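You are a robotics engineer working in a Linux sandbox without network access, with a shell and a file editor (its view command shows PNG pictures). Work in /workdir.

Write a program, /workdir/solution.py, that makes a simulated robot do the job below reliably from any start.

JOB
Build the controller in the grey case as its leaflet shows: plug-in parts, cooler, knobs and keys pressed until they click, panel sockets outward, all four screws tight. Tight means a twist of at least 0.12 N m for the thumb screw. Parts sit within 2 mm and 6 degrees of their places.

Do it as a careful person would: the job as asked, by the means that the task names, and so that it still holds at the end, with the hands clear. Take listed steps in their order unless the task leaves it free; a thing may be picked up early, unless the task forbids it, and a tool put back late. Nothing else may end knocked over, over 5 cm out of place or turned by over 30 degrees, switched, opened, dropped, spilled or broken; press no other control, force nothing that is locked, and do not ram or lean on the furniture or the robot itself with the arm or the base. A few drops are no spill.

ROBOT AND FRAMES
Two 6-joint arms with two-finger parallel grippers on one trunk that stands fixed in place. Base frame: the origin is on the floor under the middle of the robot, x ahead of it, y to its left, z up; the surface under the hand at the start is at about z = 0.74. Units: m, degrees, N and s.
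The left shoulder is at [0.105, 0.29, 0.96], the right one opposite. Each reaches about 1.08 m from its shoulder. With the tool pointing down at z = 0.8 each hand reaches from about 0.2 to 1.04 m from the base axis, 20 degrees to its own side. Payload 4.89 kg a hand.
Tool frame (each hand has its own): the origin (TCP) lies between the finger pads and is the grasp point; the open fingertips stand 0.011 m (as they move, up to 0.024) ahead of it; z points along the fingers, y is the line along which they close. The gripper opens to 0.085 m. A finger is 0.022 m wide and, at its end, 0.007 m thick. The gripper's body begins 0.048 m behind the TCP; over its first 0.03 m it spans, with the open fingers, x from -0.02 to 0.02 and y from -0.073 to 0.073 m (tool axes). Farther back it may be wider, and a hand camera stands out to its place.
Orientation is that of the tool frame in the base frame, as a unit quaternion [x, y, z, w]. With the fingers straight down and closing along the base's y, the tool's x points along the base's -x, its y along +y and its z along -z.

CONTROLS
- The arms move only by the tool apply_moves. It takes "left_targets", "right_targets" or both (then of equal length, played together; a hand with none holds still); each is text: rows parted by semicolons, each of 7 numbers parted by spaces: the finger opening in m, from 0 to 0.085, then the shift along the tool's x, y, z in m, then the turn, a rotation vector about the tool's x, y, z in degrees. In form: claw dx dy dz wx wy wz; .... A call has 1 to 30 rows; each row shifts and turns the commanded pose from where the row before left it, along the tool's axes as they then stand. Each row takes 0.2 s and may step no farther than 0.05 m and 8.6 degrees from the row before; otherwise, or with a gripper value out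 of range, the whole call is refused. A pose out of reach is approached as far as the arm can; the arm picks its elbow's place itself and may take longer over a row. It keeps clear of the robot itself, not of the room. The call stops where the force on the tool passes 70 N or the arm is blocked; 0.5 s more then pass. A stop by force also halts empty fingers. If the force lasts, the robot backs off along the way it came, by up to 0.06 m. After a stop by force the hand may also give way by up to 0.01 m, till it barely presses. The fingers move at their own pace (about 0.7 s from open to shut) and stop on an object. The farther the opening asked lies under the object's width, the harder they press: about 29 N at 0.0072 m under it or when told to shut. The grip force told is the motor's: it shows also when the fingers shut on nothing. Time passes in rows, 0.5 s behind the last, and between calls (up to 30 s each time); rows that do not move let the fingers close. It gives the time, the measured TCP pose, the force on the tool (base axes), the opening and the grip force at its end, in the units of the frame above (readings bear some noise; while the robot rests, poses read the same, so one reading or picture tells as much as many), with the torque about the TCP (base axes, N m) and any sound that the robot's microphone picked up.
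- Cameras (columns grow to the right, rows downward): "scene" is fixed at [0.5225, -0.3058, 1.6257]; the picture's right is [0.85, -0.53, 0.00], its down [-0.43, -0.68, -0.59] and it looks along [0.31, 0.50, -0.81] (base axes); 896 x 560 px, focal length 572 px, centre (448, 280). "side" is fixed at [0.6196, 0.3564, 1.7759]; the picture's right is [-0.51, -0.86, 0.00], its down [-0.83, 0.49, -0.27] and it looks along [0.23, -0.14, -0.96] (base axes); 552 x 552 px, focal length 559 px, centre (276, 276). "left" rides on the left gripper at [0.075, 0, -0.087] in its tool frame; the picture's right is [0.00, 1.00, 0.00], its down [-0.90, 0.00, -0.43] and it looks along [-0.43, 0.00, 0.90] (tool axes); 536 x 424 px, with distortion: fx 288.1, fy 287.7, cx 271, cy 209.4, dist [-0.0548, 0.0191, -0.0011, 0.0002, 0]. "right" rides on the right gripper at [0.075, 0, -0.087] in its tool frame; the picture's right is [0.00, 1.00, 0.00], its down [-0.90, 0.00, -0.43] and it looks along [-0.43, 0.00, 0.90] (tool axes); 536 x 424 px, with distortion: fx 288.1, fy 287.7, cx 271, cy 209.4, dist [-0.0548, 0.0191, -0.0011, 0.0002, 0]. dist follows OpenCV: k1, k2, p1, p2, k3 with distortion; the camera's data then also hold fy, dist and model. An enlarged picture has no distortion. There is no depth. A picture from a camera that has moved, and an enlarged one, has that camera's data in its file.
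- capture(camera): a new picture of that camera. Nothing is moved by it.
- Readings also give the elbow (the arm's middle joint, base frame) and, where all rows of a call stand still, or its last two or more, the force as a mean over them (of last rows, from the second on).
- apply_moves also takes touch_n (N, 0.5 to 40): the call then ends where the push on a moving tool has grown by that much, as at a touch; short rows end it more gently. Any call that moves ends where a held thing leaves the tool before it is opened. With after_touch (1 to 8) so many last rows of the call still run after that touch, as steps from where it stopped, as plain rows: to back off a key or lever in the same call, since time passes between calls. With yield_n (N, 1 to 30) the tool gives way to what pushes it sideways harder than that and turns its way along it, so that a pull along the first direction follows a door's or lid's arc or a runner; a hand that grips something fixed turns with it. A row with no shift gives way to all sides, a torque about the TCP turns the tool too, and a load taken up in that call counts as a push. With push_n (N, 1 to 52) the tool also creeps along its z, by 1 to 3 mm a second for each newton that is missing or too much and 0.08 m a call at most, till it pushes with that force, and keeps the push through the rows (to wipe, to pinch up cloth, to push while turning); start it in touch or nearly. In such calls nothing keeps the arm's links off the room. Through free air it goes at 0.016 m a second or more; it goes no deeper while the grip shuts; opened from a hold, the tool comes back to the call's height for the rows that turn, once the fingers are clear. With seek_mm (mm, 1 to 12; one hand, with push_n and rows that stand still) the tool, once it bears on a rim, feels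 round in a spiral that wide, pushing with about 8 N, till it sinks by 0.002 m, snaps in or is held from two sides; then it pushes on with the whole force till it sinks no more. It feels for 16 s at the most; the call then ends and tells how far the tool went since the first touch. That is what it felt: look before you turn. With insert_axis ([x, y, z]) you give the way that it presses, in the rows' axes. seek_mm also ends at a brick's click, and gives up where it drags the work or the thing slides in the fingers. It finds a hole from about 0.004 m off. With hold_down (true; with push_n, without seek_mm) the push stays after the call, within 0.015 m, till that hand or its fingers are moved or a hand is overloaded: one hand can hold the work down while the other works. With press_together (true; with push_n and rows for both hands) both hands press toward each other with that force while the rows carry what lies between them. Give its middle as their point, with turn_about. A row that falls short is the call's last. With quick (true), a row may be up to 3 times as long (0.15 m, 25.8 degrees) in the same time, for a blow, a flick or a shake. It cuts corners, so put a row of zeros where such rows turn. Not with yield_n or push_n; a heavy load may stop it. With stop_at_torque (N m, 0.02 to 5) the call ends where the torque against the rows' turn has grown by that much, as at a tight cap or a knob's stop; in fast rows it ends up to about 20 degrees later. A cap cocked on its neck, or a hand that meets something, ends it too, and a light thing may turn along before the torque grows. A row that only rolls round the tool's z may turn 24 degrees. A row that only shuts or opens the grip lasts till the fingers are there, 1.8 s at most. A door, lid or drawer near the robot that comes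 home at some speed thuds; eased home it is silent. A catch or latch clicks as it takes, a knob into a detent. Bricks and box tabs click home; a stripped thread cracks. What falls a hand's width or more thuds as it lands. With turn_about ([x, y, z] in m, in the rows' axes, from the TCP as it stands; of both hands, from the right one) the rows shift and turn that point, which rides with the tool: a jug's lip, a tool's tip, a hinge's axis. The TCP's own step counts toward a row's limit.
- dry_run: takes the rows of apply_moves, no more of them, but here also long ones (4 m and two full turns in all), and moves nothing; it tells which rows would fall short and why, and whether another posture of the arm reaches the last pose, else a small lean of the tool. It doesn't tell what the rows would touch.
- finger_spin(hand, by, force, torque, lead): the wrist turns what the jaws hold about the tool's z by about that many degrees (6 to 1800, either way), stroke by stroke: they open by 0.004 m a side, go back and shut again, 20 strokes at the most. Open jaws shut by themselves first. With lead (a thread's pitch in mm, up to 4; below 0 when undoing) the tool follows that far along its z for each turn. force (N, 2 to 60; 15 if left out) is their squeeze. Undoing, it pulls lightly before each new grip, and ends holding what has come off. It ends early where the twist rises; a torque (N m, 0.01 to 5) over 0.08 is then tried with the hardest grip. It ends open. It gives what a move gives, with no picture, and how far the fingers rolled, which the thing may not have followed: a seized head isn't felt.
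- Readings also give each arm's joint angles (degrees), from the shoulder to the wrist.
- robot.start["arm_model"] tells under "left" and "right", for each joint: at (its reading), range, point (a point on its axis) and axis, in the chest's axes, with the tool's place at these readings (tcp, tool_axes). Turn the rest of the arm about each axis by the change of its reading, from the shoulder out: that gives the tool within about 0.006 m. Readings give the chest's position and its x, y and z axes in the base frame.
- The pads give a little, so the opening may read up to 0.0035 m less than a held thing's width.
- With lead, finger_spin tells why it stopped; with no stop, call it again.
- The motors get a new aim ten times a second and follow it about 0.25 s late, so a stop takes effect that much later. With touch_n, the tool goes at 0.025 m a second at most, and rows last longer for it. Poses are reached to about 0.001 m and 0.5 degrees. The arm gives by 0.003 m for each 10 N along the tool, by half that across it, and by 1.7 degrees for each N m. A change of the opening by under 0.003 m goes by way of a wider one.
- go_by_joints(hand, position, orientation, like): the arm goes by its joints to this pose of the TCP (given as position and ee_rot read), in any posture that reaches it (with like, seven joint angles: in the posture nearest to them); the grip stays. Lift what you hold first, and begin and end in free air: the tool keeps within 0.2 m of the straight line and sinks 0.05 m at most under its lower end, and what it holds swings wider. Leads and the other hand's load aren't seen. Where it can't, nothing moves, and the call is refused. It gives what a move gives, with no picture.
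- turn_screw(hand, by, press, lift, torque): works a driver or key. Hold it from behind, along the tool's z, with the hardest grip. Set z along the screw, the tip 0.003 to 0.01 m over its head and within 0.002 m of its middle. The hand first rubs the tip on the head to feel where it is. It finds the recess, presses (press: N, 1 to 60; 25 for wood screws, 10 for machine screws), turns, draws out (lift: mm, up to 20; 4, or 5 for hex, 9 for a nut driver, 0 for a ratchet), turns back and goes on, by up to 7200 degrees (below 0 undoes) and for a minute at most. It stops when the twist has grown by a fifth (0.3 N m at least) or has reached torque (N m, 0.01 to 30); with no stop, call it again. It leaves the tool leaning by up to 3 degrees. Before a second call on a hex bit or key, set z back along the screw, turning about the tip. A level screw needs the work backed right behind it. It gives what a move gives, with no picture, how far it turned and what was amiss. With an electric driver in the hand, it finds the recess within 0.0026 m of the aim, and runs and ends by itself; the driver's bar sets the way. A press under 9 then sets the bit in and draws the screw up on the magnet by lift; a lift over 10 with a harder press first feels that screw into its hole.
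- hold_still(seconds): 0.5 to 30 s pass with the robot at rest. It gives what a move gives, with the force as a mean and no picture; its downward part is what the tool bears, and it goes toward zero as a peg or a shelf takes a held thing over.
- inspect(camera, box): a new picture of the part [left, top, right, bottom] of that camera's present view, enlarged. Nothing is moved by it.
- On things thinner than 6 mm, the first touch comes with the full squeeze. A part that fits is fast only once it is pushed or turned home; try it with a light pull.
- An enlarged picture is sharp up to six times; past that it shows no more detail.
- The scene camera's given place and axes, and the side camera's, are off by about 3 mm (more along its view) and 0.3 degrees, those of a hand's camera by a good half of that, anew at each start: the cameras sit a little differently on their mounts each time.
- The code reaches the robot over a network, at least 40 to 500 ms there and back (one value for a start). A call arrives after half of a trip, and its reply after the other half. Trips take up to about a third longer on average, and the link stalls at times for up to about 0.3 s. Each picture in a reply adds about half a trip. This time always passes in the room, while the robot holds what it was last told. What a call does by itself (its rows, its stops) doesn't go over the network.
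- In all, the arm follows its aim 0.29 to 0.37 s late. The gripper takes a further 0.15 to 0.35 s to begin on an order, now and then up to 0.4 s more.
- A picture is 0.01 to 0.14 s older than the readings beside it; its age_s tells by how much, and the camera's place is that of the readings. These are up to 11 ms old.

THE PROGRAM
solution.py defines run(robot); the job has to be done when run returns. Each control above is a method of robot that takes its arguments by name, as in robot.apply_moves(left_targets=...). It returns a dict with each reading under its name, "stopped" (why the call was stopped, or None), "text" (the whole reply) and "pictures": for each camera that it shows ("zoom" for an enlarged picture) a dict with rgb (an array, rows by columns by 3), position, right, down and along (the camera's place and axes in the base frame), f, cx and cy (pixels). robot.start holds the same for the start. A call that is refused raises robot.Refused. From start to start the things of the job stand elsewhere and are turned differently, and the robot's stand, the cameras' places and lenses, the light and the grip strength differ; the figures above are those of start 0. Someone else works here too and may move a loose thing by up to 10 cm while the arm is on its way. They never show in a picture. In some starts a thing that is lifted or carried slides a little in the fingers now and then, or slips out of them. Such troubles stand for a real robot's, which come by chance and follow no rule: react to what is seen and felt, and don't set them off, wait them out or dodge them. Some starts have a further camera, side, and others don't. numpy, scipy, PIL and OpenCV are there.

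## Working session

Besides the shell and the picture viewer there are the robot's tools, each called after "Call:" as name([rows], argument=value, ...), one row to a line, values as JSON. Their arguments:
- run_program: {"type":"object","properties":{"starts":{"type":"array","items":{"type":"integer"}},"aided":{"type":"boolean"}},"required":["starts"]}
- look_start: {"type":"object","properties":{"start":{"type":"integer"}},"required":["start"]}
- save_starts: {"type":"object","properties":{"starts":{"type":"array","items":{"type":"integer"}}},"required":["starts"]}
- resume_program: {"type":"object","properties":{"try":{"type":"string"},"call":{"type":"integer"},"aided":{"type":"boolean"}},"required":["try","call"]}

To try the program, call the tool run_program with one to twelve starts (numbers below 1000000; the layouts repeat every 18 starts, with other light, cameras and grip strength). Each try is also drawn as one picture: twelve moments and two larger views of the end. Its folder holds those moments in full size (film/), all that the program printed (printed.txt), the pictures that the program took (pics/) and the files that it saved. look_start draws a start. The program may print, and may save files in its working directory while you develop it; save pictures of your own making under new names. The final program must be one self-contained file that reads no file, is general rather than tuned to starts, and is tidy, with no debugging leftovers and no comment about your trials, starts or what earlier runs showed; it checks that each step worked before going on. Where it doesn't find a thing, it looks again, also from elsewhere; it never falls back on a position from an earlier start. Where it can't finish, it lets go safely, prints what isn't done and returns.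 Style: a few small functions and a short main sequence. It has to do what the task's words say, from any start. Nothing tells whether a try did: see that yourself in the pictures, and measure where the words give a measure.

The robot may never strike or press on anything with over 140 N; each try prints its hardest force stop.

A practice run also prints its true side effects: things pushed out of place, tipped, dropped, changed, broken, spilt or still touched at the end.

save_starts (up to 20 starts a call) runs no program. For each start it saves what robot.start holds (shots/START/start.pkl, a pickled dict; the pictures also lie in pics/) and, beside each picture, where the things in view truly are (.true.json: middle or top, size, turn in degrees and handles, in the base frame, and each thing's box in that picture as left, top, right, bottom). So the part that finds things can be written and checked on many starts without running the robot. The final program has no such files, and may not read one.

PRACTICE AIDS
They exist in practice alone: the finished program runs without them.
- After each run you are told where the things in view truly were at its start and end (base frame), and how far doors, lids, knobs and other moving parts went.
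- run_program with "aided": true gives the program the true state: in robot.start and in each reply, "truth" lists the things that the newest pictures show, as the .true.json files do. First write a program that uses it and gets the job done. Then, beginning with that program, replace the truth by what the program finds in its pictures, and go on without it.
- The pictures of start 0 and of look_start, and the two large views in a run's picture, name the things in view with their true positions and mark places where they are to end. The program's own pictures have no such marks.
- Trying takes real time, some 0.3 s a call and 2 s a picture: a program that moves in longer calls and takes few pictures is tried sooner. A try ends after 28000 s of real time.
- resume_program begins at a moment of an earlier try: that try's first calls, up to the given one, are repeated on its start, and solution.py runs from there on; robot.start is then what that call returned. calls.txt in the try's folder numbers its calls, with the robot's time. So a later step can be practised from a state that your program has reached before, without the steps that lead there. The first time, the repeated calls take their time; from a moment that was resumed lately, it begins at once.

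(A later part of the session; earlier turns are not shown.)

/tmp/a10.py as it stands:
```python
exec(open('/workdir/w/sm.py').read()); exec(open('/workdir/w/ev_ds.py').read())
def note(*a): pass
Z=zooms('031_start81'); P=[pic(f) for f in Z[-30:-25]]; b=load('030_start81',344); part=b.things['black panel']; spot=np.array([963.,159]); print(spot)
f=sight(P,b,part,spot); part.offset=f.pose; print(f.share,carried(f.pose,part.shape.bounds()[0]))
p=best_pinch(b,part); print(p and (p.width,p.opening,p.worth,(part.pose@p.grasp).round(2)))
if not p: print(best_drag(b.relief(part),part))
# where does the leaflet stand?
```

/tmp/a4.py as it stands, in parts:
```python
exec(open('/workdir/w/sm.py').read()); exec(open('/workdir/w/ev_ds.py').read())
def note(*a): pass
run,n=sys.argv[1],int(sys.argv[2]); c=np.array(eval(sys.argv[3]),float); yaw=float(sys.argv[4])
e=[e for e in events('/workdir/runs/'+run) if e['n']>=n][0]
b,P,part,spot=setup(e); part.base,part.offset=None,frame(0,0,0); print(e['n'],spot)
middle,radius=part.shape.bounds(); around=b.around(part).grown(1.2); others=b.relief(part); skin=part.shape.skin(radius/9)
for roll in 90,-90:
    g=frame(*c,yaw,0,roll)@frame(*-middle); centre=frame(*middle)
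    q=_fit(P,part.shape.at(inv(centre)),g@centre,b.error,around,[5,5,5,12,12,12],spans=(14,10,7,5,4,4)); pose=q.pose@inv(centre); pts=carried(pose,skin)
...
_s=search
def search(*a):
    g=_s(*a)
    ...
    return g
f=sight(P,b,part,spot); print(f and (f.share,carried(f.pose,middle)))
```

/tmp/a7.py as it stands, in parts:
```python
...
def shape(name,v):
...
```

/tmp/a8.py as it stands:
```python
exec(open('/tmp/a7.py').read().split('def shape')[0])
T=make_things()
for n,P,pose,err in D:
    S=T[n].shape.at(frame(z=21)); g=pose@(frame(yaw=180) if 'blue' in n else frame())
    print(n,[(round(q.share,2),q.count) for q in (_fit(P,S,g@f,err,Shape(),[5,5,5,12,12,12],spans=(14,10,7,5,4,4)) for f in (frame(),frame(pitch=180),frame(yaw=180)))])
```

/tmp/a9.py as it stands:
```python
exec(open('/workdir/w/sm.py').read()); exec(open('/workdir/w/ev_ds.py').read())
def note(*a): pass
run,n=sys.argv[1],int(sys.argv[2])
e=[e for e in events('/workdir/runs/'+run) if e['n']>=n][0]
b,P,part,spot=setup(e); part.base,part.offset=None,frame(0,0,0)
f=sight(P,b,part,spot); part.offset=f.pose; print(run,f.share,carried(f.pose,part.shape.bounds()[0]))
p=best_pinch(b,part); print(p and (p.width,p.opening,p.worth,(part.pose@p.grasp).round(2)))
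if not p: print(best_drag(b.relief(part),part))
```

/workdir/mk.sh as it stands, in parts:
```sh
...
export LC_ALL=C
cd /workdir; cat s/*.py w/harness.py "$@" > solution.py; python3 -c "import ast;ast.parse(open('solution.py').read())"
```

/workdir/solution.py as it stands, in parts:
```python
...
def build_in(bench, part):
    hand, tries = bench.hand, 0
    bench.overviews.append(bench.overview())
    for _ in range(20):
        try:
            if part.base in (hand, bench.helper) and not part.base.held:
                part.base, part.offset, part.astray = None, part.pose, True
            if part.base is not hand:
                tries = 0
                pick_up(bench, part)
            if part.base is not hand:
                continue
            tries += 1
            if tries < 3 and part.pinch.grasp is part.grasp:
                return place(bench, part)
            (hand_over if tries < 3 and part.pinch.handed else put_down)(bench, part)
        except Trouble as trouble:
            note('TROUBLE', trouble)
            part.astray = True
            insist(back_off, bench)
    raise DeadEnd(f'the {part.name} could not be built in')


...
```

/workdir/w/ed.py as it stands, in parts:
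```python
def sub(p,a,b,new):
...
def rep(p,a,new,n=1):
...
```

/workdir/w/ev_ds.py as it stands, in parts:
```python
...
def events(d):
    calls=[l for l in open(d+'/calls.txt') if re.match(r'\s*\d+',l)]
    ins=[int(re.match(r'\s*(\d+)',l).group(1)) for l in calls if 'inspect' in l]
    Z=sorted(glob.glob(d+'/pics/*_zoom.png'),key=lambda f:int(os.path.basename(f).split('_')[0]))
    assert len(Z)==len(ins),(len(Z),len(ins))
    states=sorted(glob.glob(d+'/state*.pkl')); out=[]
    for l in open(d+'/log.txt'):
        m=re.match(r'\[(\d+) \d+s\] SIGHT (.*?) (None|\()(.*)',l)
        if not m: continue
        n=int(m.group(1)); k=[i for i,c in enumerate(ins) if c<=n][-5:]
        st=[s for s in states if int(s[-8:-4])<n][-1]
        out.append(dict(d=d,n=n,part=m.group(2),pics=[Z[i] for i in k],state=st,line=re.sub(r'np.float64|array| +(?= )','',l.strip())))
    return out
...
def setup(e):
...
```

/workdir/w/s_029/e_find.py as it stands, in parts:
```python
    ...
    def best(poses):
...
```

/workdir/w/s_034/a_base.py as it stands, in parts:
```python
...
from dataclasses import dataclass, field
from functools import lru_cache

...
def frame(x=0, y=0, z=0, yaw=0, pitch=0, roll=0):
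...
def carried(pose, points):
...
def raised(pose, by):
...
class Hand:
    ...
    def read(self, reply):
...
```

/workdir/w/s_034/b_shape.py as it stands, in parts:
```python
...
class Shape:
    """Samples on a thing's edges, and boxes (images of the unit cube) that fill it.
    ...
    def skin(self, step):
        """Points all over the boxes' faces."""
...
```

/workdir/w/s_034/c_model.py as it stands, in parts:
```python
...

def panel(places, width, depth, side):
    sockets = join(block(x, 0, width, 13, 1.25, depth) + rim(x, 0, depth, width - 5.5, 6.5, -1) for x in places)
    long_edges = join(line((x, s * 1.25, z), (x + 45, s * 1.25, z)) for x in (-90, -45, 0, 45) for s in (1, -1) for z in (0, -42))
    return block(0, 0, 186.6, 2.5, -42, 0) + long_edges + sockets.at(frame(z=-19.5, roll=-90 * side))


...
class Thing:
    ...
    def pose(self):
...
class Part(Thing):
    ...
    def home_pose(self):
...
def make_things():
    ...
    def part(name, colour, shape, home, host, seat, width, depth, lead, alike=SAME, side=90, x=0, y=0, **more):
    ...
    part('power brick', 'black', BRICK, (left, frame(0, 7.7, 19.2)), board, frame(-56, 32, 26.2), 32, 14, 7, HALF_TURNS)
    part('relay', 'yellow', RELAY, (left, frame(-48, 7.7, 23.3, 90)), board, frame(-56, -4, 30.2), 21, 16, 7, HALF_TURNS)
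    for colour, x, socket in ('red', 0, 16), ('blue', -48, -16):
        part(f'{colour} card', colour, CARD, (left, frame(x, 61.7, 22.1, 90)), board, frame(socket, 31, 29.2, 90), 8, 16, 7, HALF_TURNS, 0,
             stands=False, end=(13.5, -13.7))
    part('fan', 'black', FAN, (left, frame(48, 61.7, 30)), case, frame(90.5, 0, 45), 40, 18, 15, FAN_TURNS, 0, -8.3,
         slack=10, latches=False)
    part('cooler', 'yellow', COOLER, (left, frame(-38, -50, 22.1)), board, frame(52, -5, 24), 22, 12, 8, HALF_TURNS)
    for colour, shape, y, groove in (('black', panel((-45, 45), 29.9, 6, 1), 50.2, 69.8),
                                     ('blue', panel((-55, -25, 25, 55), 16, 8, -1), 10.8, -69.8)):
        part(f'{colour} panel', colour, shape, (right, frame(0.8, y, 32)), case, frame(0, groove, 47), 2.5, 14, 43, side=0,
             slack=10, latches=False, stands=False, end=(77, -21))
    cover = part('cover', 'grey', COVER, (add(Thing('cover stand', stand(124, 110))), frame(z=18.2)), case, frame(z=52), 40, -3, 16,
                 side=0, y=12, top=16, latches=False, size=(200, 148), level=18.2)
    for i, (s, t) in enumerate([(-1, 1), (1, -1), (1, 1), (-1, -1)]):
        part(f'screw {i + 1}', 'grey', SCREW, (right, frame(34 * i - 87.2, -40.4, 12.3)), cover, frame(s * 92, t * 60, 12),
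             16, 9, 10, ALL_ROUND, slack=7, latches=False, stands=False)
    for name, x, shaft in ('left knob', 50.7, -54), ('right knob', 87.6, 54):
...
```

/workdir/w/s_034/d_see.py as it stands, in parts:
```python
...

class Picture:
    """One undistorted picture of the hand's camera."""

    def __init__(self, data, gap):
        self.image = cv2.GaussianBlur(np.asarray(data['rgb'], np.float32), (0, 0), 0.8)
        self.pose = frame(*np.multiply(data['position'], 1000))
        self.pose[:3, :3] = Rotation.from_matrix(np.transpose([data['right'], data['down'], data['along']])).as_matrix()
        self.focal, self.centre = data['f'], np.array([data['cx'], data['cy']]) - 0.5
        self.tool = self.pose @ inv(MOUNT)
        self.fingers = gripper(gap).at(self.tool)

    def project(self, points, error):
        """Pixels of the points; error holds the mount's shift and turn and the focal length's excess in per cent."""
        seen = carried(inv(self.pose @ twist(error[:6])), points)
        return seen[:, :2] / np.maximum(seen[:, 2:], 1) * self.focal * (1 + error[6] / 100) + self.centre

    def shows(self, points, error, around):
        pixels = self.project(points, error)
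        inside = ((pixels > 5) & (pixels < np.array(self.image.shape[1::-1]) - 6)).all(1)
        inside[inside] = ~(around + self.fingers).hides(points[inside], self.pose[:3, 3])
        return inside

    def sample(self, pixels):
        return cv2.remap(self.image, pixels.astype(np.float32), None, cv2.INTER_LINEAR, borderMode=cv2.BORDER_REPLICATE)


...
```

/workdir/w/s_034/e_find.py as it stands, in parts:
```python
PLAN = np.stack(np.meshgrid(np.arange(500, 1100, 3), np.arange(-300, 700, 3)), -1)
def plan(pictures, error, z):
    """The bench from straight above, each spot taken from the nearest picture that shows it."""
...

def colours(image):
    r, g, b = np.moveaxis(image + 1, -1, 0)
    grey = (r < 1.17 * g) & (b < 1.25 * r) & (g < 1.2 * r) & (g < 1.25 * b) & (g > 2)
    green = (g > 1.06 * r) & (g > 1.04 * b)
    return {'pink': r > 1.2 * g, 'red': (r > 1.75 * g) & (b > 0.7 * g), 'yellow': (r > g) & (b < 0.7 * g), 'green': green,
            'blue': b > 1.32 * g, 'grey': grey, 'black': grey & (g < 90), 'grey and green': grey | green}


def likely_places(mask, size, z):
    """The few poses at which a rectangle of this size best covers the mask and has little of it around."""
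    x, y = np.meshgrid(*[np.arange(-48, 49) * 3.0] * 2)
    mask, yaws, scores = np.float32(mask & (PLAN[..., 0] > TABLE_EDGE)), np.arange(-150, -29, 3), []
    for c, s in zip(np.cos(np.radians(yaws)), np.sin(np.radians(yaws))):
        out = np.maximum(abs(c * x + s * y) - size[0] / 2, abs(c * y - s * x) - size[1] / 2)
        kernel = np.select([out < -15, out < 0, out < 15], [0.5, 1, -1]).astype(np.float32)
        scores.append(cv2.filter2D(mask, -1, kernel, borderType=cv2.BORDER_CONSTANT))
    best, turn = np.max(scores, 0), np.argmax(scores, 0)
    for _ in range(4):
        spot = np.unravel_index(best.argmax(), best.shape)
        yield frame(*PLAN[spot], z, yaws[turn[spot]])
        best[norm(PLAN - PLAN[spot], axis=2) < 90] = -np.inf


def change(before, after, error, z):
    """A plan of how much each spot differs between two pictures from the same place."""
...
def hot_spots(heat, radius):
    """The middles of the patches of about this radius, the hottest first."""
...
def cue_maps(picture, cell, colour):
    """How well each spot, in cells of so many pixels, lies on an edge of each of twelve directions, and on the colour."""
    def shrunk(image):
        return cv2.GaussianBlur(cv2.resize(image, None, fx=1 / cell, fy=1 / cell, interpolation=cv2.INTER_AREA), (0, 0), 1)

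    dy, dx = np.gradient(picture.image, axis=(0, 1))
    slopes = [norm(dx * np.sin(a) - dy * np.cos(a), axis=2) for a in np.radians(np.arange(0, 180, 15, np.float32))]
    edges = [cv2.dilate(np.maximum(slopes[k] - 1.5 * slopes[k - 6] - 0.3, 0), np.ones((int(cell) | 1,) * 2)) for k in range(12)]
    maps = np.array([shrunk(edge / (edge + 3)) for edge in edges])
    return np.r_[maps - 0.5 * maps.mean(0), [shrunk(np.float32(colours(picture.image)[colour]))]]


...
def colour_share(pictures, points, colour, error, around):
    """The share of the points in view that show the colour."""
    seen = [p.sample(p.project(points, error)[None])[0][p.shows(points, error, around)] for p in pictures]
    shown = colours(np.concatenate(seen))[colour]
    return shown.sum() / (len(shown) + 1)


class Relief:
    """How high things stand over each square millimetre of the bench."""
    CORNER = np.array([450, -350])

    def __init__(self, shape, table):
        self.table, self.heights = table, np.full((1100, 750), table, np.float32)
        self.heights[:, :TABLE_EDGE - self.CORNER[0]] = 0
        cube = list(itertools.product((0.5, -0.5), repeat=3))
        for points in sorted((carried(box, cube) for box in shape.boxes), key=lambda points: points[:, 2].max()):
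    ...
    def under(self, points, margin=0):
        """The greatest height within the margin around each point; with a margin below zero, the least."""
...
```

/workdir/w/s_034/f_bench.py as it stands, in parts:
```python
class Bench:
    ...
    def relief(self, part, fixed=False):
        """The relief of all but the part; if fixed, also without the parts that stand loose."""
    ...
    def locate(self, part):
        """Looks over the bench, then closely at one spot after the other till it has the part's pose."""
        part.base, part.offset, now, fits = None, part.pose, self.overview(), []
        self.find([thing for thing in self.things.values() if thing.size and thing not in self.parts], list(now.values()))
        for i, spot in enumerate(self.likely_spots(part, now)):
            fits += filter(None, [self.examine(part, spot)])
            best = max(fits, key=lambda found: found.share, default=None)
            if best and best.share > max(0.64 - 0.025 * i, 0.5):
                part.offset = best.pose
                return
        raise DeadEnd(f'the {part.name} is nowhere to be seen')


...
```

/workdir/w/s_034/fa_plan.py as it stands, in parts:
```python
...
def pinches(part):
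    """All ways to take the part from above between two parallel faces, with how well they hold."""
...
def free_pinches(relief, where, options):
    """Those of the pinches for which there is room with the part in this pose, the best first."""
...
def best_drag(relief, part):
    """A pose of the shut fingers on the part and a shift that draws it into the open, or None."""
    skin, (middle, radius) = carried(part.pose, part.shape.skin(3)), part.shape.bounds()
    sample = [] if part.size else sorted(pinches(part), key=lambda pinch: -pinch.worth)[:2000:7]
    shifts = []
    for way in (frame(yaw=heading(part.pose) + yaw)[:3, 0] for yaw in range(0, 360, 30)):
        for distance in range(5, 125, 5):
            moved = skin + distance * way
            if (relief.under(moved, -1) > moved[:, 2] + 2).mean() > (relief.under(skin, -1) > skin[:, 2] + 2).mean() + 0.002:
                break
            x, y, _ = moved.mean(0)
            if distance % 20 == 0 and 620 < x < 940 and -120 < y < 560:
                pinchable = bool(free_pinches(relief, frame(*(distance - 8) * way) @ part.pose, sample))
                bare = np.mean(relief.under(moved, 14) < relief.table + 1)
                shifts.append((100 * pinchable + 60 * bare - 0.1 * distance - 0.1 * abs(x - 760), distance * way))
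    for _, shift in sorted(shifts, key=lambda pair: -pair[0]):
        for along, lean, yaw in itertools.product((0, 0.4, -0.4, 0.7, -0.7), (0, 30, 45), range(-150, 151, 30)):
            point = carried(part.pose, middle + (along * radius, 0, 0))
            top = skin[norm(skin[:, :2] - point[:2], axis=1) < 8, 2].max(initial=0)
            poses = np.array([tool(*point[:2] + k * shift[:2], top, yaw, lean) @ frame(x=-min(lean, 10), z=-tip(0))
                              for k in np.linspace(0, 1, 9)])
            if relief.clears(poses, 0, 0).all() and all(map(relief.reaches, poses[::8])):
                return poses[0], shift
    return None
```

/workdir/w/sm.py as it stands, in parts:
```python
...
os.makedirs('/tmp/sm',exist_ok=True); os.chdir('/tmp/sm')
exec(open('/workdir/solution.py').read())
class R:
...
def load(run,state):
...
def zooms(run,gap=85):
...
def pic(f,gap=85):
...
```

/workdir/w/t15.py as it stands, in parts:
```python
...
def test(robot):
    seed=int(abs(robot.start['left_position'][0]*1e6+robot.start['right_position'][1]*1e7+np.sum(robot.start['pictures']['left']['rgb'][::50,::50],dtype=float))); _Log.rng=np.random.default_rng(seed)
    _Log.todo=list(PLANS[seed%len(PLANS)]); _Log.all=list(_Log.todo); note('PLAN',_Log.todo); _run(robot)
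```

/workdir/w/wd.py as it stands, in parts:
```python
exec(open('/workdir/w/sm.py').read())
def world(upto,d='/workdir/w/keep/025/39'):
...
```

```bash
cd /workdir; sed -i 's/29.9, 6, 1)/29.9, 1)/; s/16, 8, -1)/16, -1)/; s/def panel(places, width, depth, side)/def panel(places, width, side)/; s/13, 1.25, depth) + rim(x, 0, depth, width/13, 1.25, 6.3) + rim(x, 0, 6.3, width/' s/c_model.py; ./mk.sh; python3 /tmp/a8.py | sed 's/np.float64//g'; cat > /tmp/a12.py <<'E'
exec(open('/workdir/w/sm.py').read()); exec(open('/workdir/w/ev_ds.py').read())
def note(*a): pass
d='/workdir/runs/034_start90'
calls=[l for l in open(d+'/calls.txt') if re.match(r'\s*\d+',l)]
ins=[int(re.match(r'\s*(\d+)',l).group(1)) for l in calls if 'inspect' in l]; Z=zooms('034_start90')
ov=[(n,pic(f)) for n,f in zip(ins,Z) if n<115 and json.load(open(f[:-3]+'json'))['position'][2]>1.2 and n>60]
print([(n,p.pose[:3,3].round()) for n,p in ov])
e=[e for e in events(d)][0]; b,P,part,spot=setup(e); print(part.pose[:3,3],part.pinch is not None)
levels=b.relief(part,fixed=True).under(PLAN).clip(b.table).ravel()+8
key=lambda t:t[1].pose[1,3]
A,B=sorted(ov[-4:-2],key=key),sorted(ov[-2:],key=key)
heat=np.maximum(*[change(a[1],c[1],b.error,levels) for a,c in zip(A,B)])
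print([s.tolist() for s in itertools.islice(hot_spots(heat*np.exp(-norm(PLAN-part.home_pose[:2,3],axis=2)/600),96),7)])
ims=[plan([t[1]],b.error,levels) for t in (A[0],B[0])]+[np.dstack([heat*33]*3)]
cv2.imwrite('/tmp/v.jpg',cv2.resize(np.uint8(np.clip(np.hstack(ims)[::-1,:,::-1],0,255)),None,fx=1.6,fy=1.6))
E
python3 /tmp/a12.py
```

```text
black panel [((0.86), 1815), ((0.67), 1789), ((0.84), 1005)]
blue panel [((0.92), 2375), ((0.75), 2375), ((0.91), 1005)]
black panel [((0.83), 1886), ((0.71), 1886), ((0.79), 1076)]
black panel [((0.86), 1886), ((0.7), 1886), ((0.81), 1076)]
blue panel [((0.91), 2375), ((0.73), 2331), ((0.92), 1005)]
black panel [((0.89), 1815), ((0.71), 1789), ((0.87), 1005)]
blue panel [((0.9), 2375), ((0.73), 2375), ((0.88), 1005)]
[(83, array([ 792.,  499., 1217.])), (86, array([ 790.,  200., 1216.])), (102, array([ 792.,  201., 1217.])), (105, array([ 792.,  501., 1216.]))]
[822.59 180.76 883.17] True
[[971, 189], [911, 99], [722, -195], [908, -300], [1031, 99], [863, 198], [800, -288]]
```

View /tmp/v.jpg

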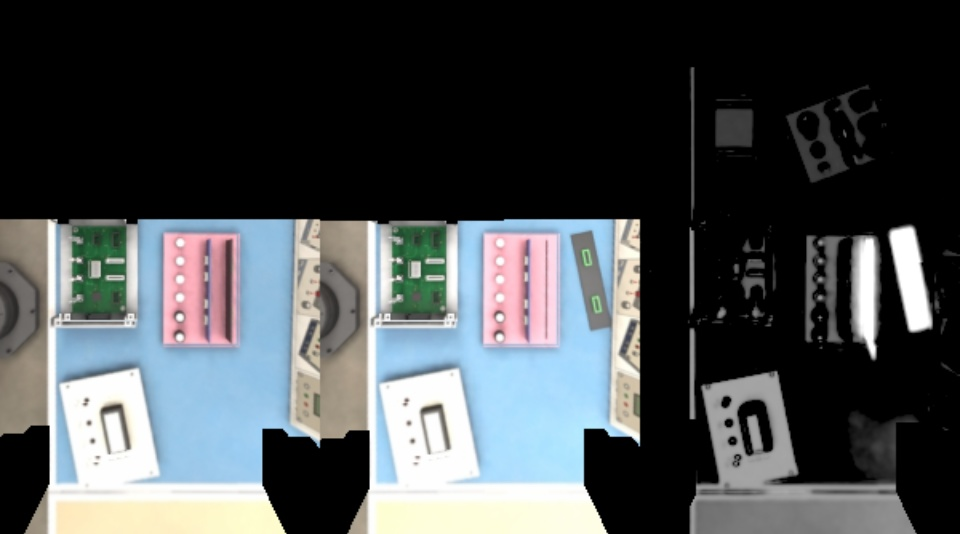

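```bash
cd /workdir; sed 's/print(e\[.n.\],spot)/spot=np.array([971.,189]); print(e["n"],spot)/' /tmp/a4.py > /tmp/a4c.py; grep SIGHT runs/034_start90/log.txt | head -3 | cut -c1-50; python3 /tmp/a4c.py 034_start90 120 1009,174,744 -78 | cut -c1-100 | head -14;  python3 - <<'E'
import cv2,glob
fs=sorted(glob.glob('/workdir/runs/034_start90/loc*')); cv2.imwrite('/tmp/v.jpg',cv2.resize(cv2.imread(fs[1]),None,fx=.6,fy=.6))
E
```

```text
[115 258s] SIGHT black panel None None
[126 311s] SIGHT black panel None None
[137 360s] SIGHT black panel None None
126 [971. 189.]
90 0.93 1655 [1010.22  174.68  743.77] 1.0 sunk 0.0 col 0.09316770186335403
-90 0.92 927 [1010.4   174.75  737.99] -1.0 sunk 0.13 col 0.11794582392776523
  guess [1010.  172.  743.] [-0.21  0.98  0.  ] -1.0
  guess [1010.  172.  743.] [ 0.21 -0.98  0.  ] -1.0
  guess [1014.  172.  743.] [ 0.21 -0.98  0.  ] -0.87
  guess [1010.  172.  751.] [ 0.21 -0.98 -0.  ] 1.0
  guess [1010.  172.  751.] [-0.21  0.98 -0.  ] 1.0
  guess [1014.  172.  743.] [-0.21  0.98  0.  ] -0.87
  guess [914. 156. 743.] [-0. -1.  0.] -1.0
  guess [914. 156. 743.] [0. 1. 0.] -1.0
  guess [1010.  176.  743.] [ 0.31 -0.95  0.  ] -1.0
  guess [1010.  172.  751.] [ 0.21 -0.98  0.  ] 0.87
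  guess [1010.  176.  743.] [-0.31  0.95  0.  ] -1.0
```

View /tmp/v.jpg

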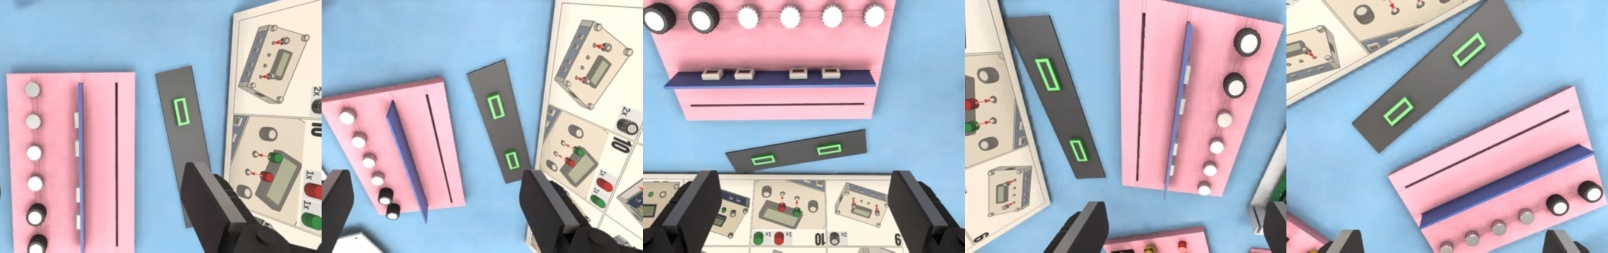

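```bash
cd /workdir; cat > /tmp/e7.py <<'E'
exec(open('/workdir/w/ed.py').read())
rep('s/a_base.py','from functools import lru_cache','from functools import cached_property, lru_cache')
s=open('/workdir/s/e_find.py').read(); a=s.index('def colours(image)'); b=s.index('def likely_places')
body=s[a:b].replace("grey & (g < 90)","grey & (g < max(90, 0.66 * np.median(g)))")
open('/workdir/s/e_find.py','w').write(s[:a]+s[b:])
rep('s/d_see.py','class Picture:',body+'class Picture:')
rep('s/d_see.py','    def project(self, points, error):\n        """Pixels','''    @cached_property
    def masks(self):
        return colours(self.image)

    def project(self, points, error):
        """Pixels''')
rep('s/e_find.py',"colours(picture.image)[colour]","picture.masks[colour]")
sub('s/e_find.py','    seen = [p.sample(p.project(points','class Relief','''    shown = []
    for picture in pictures:
        x, y = np.rint(picture.project(points[picture.shows(points, error, around)], error)).astype(int).T
        shown.extend(picture.masks[colour][y, x])
    return np.count_nonzero(shown) / (len(shown) + 1)


''')
rep('s/f_bench.py',"                part.offset = best.pose\n","""                part.offset = raised(best.pose, max(0, self.table - carried(best.pose, part.shape.skin(20))[:, 2].min() - 0.3))
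""")
E
python3 /tmp/e7.py; ./mk.sh; python3 /tmp/a4c.py 034_start90 120 1009,174,744 -78 | grep -v guess & (python3 /tmp/a9.py 034_start93 430; python3 /tmp/a9.py 034_start95 210); wait; python3 - <<'E'
import cv2,glob
cv2.imwrite('/tmp/v.jpg',cv2.resize(cv2.imread('/workdir/runs/034_start95/loc0214.jpg'),None,fx=.7,fy=.7))
E
```

```text
126 [971. 189.]
90 0.93 1655 [1010.22  174.68  743.77] 1.0 sunk 0.0 col 0.378317334839074
-90 0.92 927 [1010.4   174.75  737.99] -1.0 sunk 0.13 col 0.4525959367945824
(np.float64(0.9256797583081571), array([1010.22,  174.68,  743.78]))
034_start93 0.9308797127468582 [795.79 201.81 744.21]
None
(array([[  0.87,   0.5 ,   0.  , 795.79],
       [  0.5 ,  -0.87,   0.  , 201.81],
       [  0.  ,   0.  ,  -1.  , 767.62],
       [  0.  ,   0.  ,   0.  ,   1.  ]]), array([-0.38, 20.  ,  0.  ]))
034_start95 0.9139886578449905 [692.12 170.03 763.31]
None
(array([[  0.87,   0.5 ,   0.  , 692.12],
       [  0.5 ,  -0.87,   0.  , 170.03],
       [  0.  ,   0.  ,  -1.  , 793.73],
       [  0.  ,   0.  ,   0.  ,   1.  ]]), array([20.  ,  0.04,  0.  ]))
```

View /tmp/v.jpg

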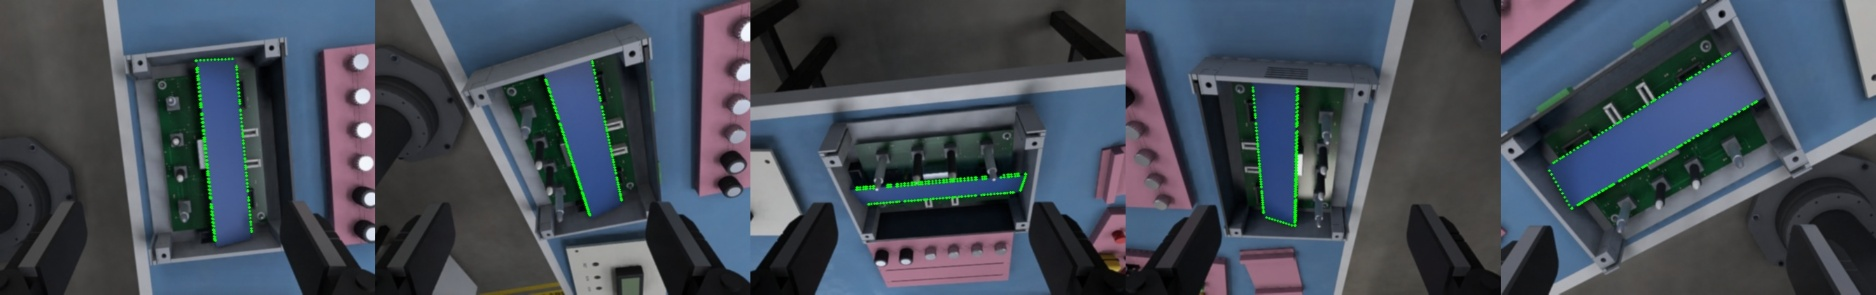

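```bash
cd /workdir; cat > /tmp/e8.py <<'E'
exec(open('/workdir/w/ed.py').read())
rep('s/fa_plan.py',"    sample = [] if part.size else sorted(pinches(part), key=lambda pinch: -pinch.worth)[:2000:7]\n    shifts = []\n",
"""    in_the_open = frame(*(700, 300) - skin.mean(0)[:2], relief.table - skin[:, 2].min()) @ part.pose
    options = [] if part.size else free_pinches(Relief(Shape(), relief.table), in_the_open, pinches(part))[:2000]
    sample, shifts = options[::len(options) // 300 + 1], []
""")
rep('s/fa_plan.py',"bare = np.mean(relief.under(moved, 14) < relief.table + 1)","bare = np.mean([relief.under(moved, margin) < relief.table + 1 for margin in (14, 40)])")
E
python3 /tmp/e8.py; ./mk.sh; (time python3 /tmp/a9.py 034_start93 430) 2>&1 | grep -v "^$\|user\|sys" & (python3 /tmp/a10.py; python3 /tmp/a9.py 034_start95 210); wait
```

```text
[963. 159.]
0.9255918827508456 [1008.94  160.71  743.68]
None
(array([[  -0.75,    0.5 ,    0.43, 1001.04],
       [   0.43,    0.87,   -0.25,  200.51],
       [  -0.5 ,   -0.  ,   -0.87,  773.8 ],
       [   0.  ,    0.  ,    0.  ,    1.  ]]), array([-79.38,  -9.94,   0.  ]))
034_start93 0.9308797127468582 [795.79 201.81 744.21]
None
(array([[  0.87,   0.5 ,   0.  , 795.79],
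       [  0.5 ,  -0.87,   0.  , 201.81],
       [  0.  ,   0.  ,  -1.  , 767.62],
       [  0.  ,   0.  ,   0.  ,   1.  ]]), array([20.  ,  0.38,  0.  ]))
real	0m46.106s
034_start95 0.9139886578449905 [692.12 170.03 763.31]
None
(array([[  0.87,   0.5 ,   0.  , 692.12],
       [  0.5 ,  -0.87,   0.  , 170.03],
       [  0.  ,   0.  ,  -1.  , 793.73],
       [  0.  ,   0.  ,   0.  ,   1.  ]]), array([20.  ,  0.04,  0.  ]))
```

```bash
cd /workdir; cat > mkfinal.sh <<'E'
#!/bin/bash
export LC_ALL=C
cd /workdir; cat s/*.py | grep -v '^ *note(' | python3 -c "
import sys
s=sys.stdin.read().replace('except Trouble as trouble:\n            part.astray','except Trouble:\n            part.astray')
open('solution.py','w').write(s)"
python3 -c "import ast;ast.parse(open('solution.py').read())"; grep -c 'note(' solution.py; wc -l solution.py
E
chmod +x mkfinal.sh; ./mkfinal.sh; python3 -m pyflakes solution.py 2>&1 | head; awk 'length>130' solution.py | wc -l; rm -rf w/s_035; cp -r s w/s_035; cp solution.py w/final_035.py
```

```text
0
1570 solution.py
python3.13: No module named pyflakes
5
```

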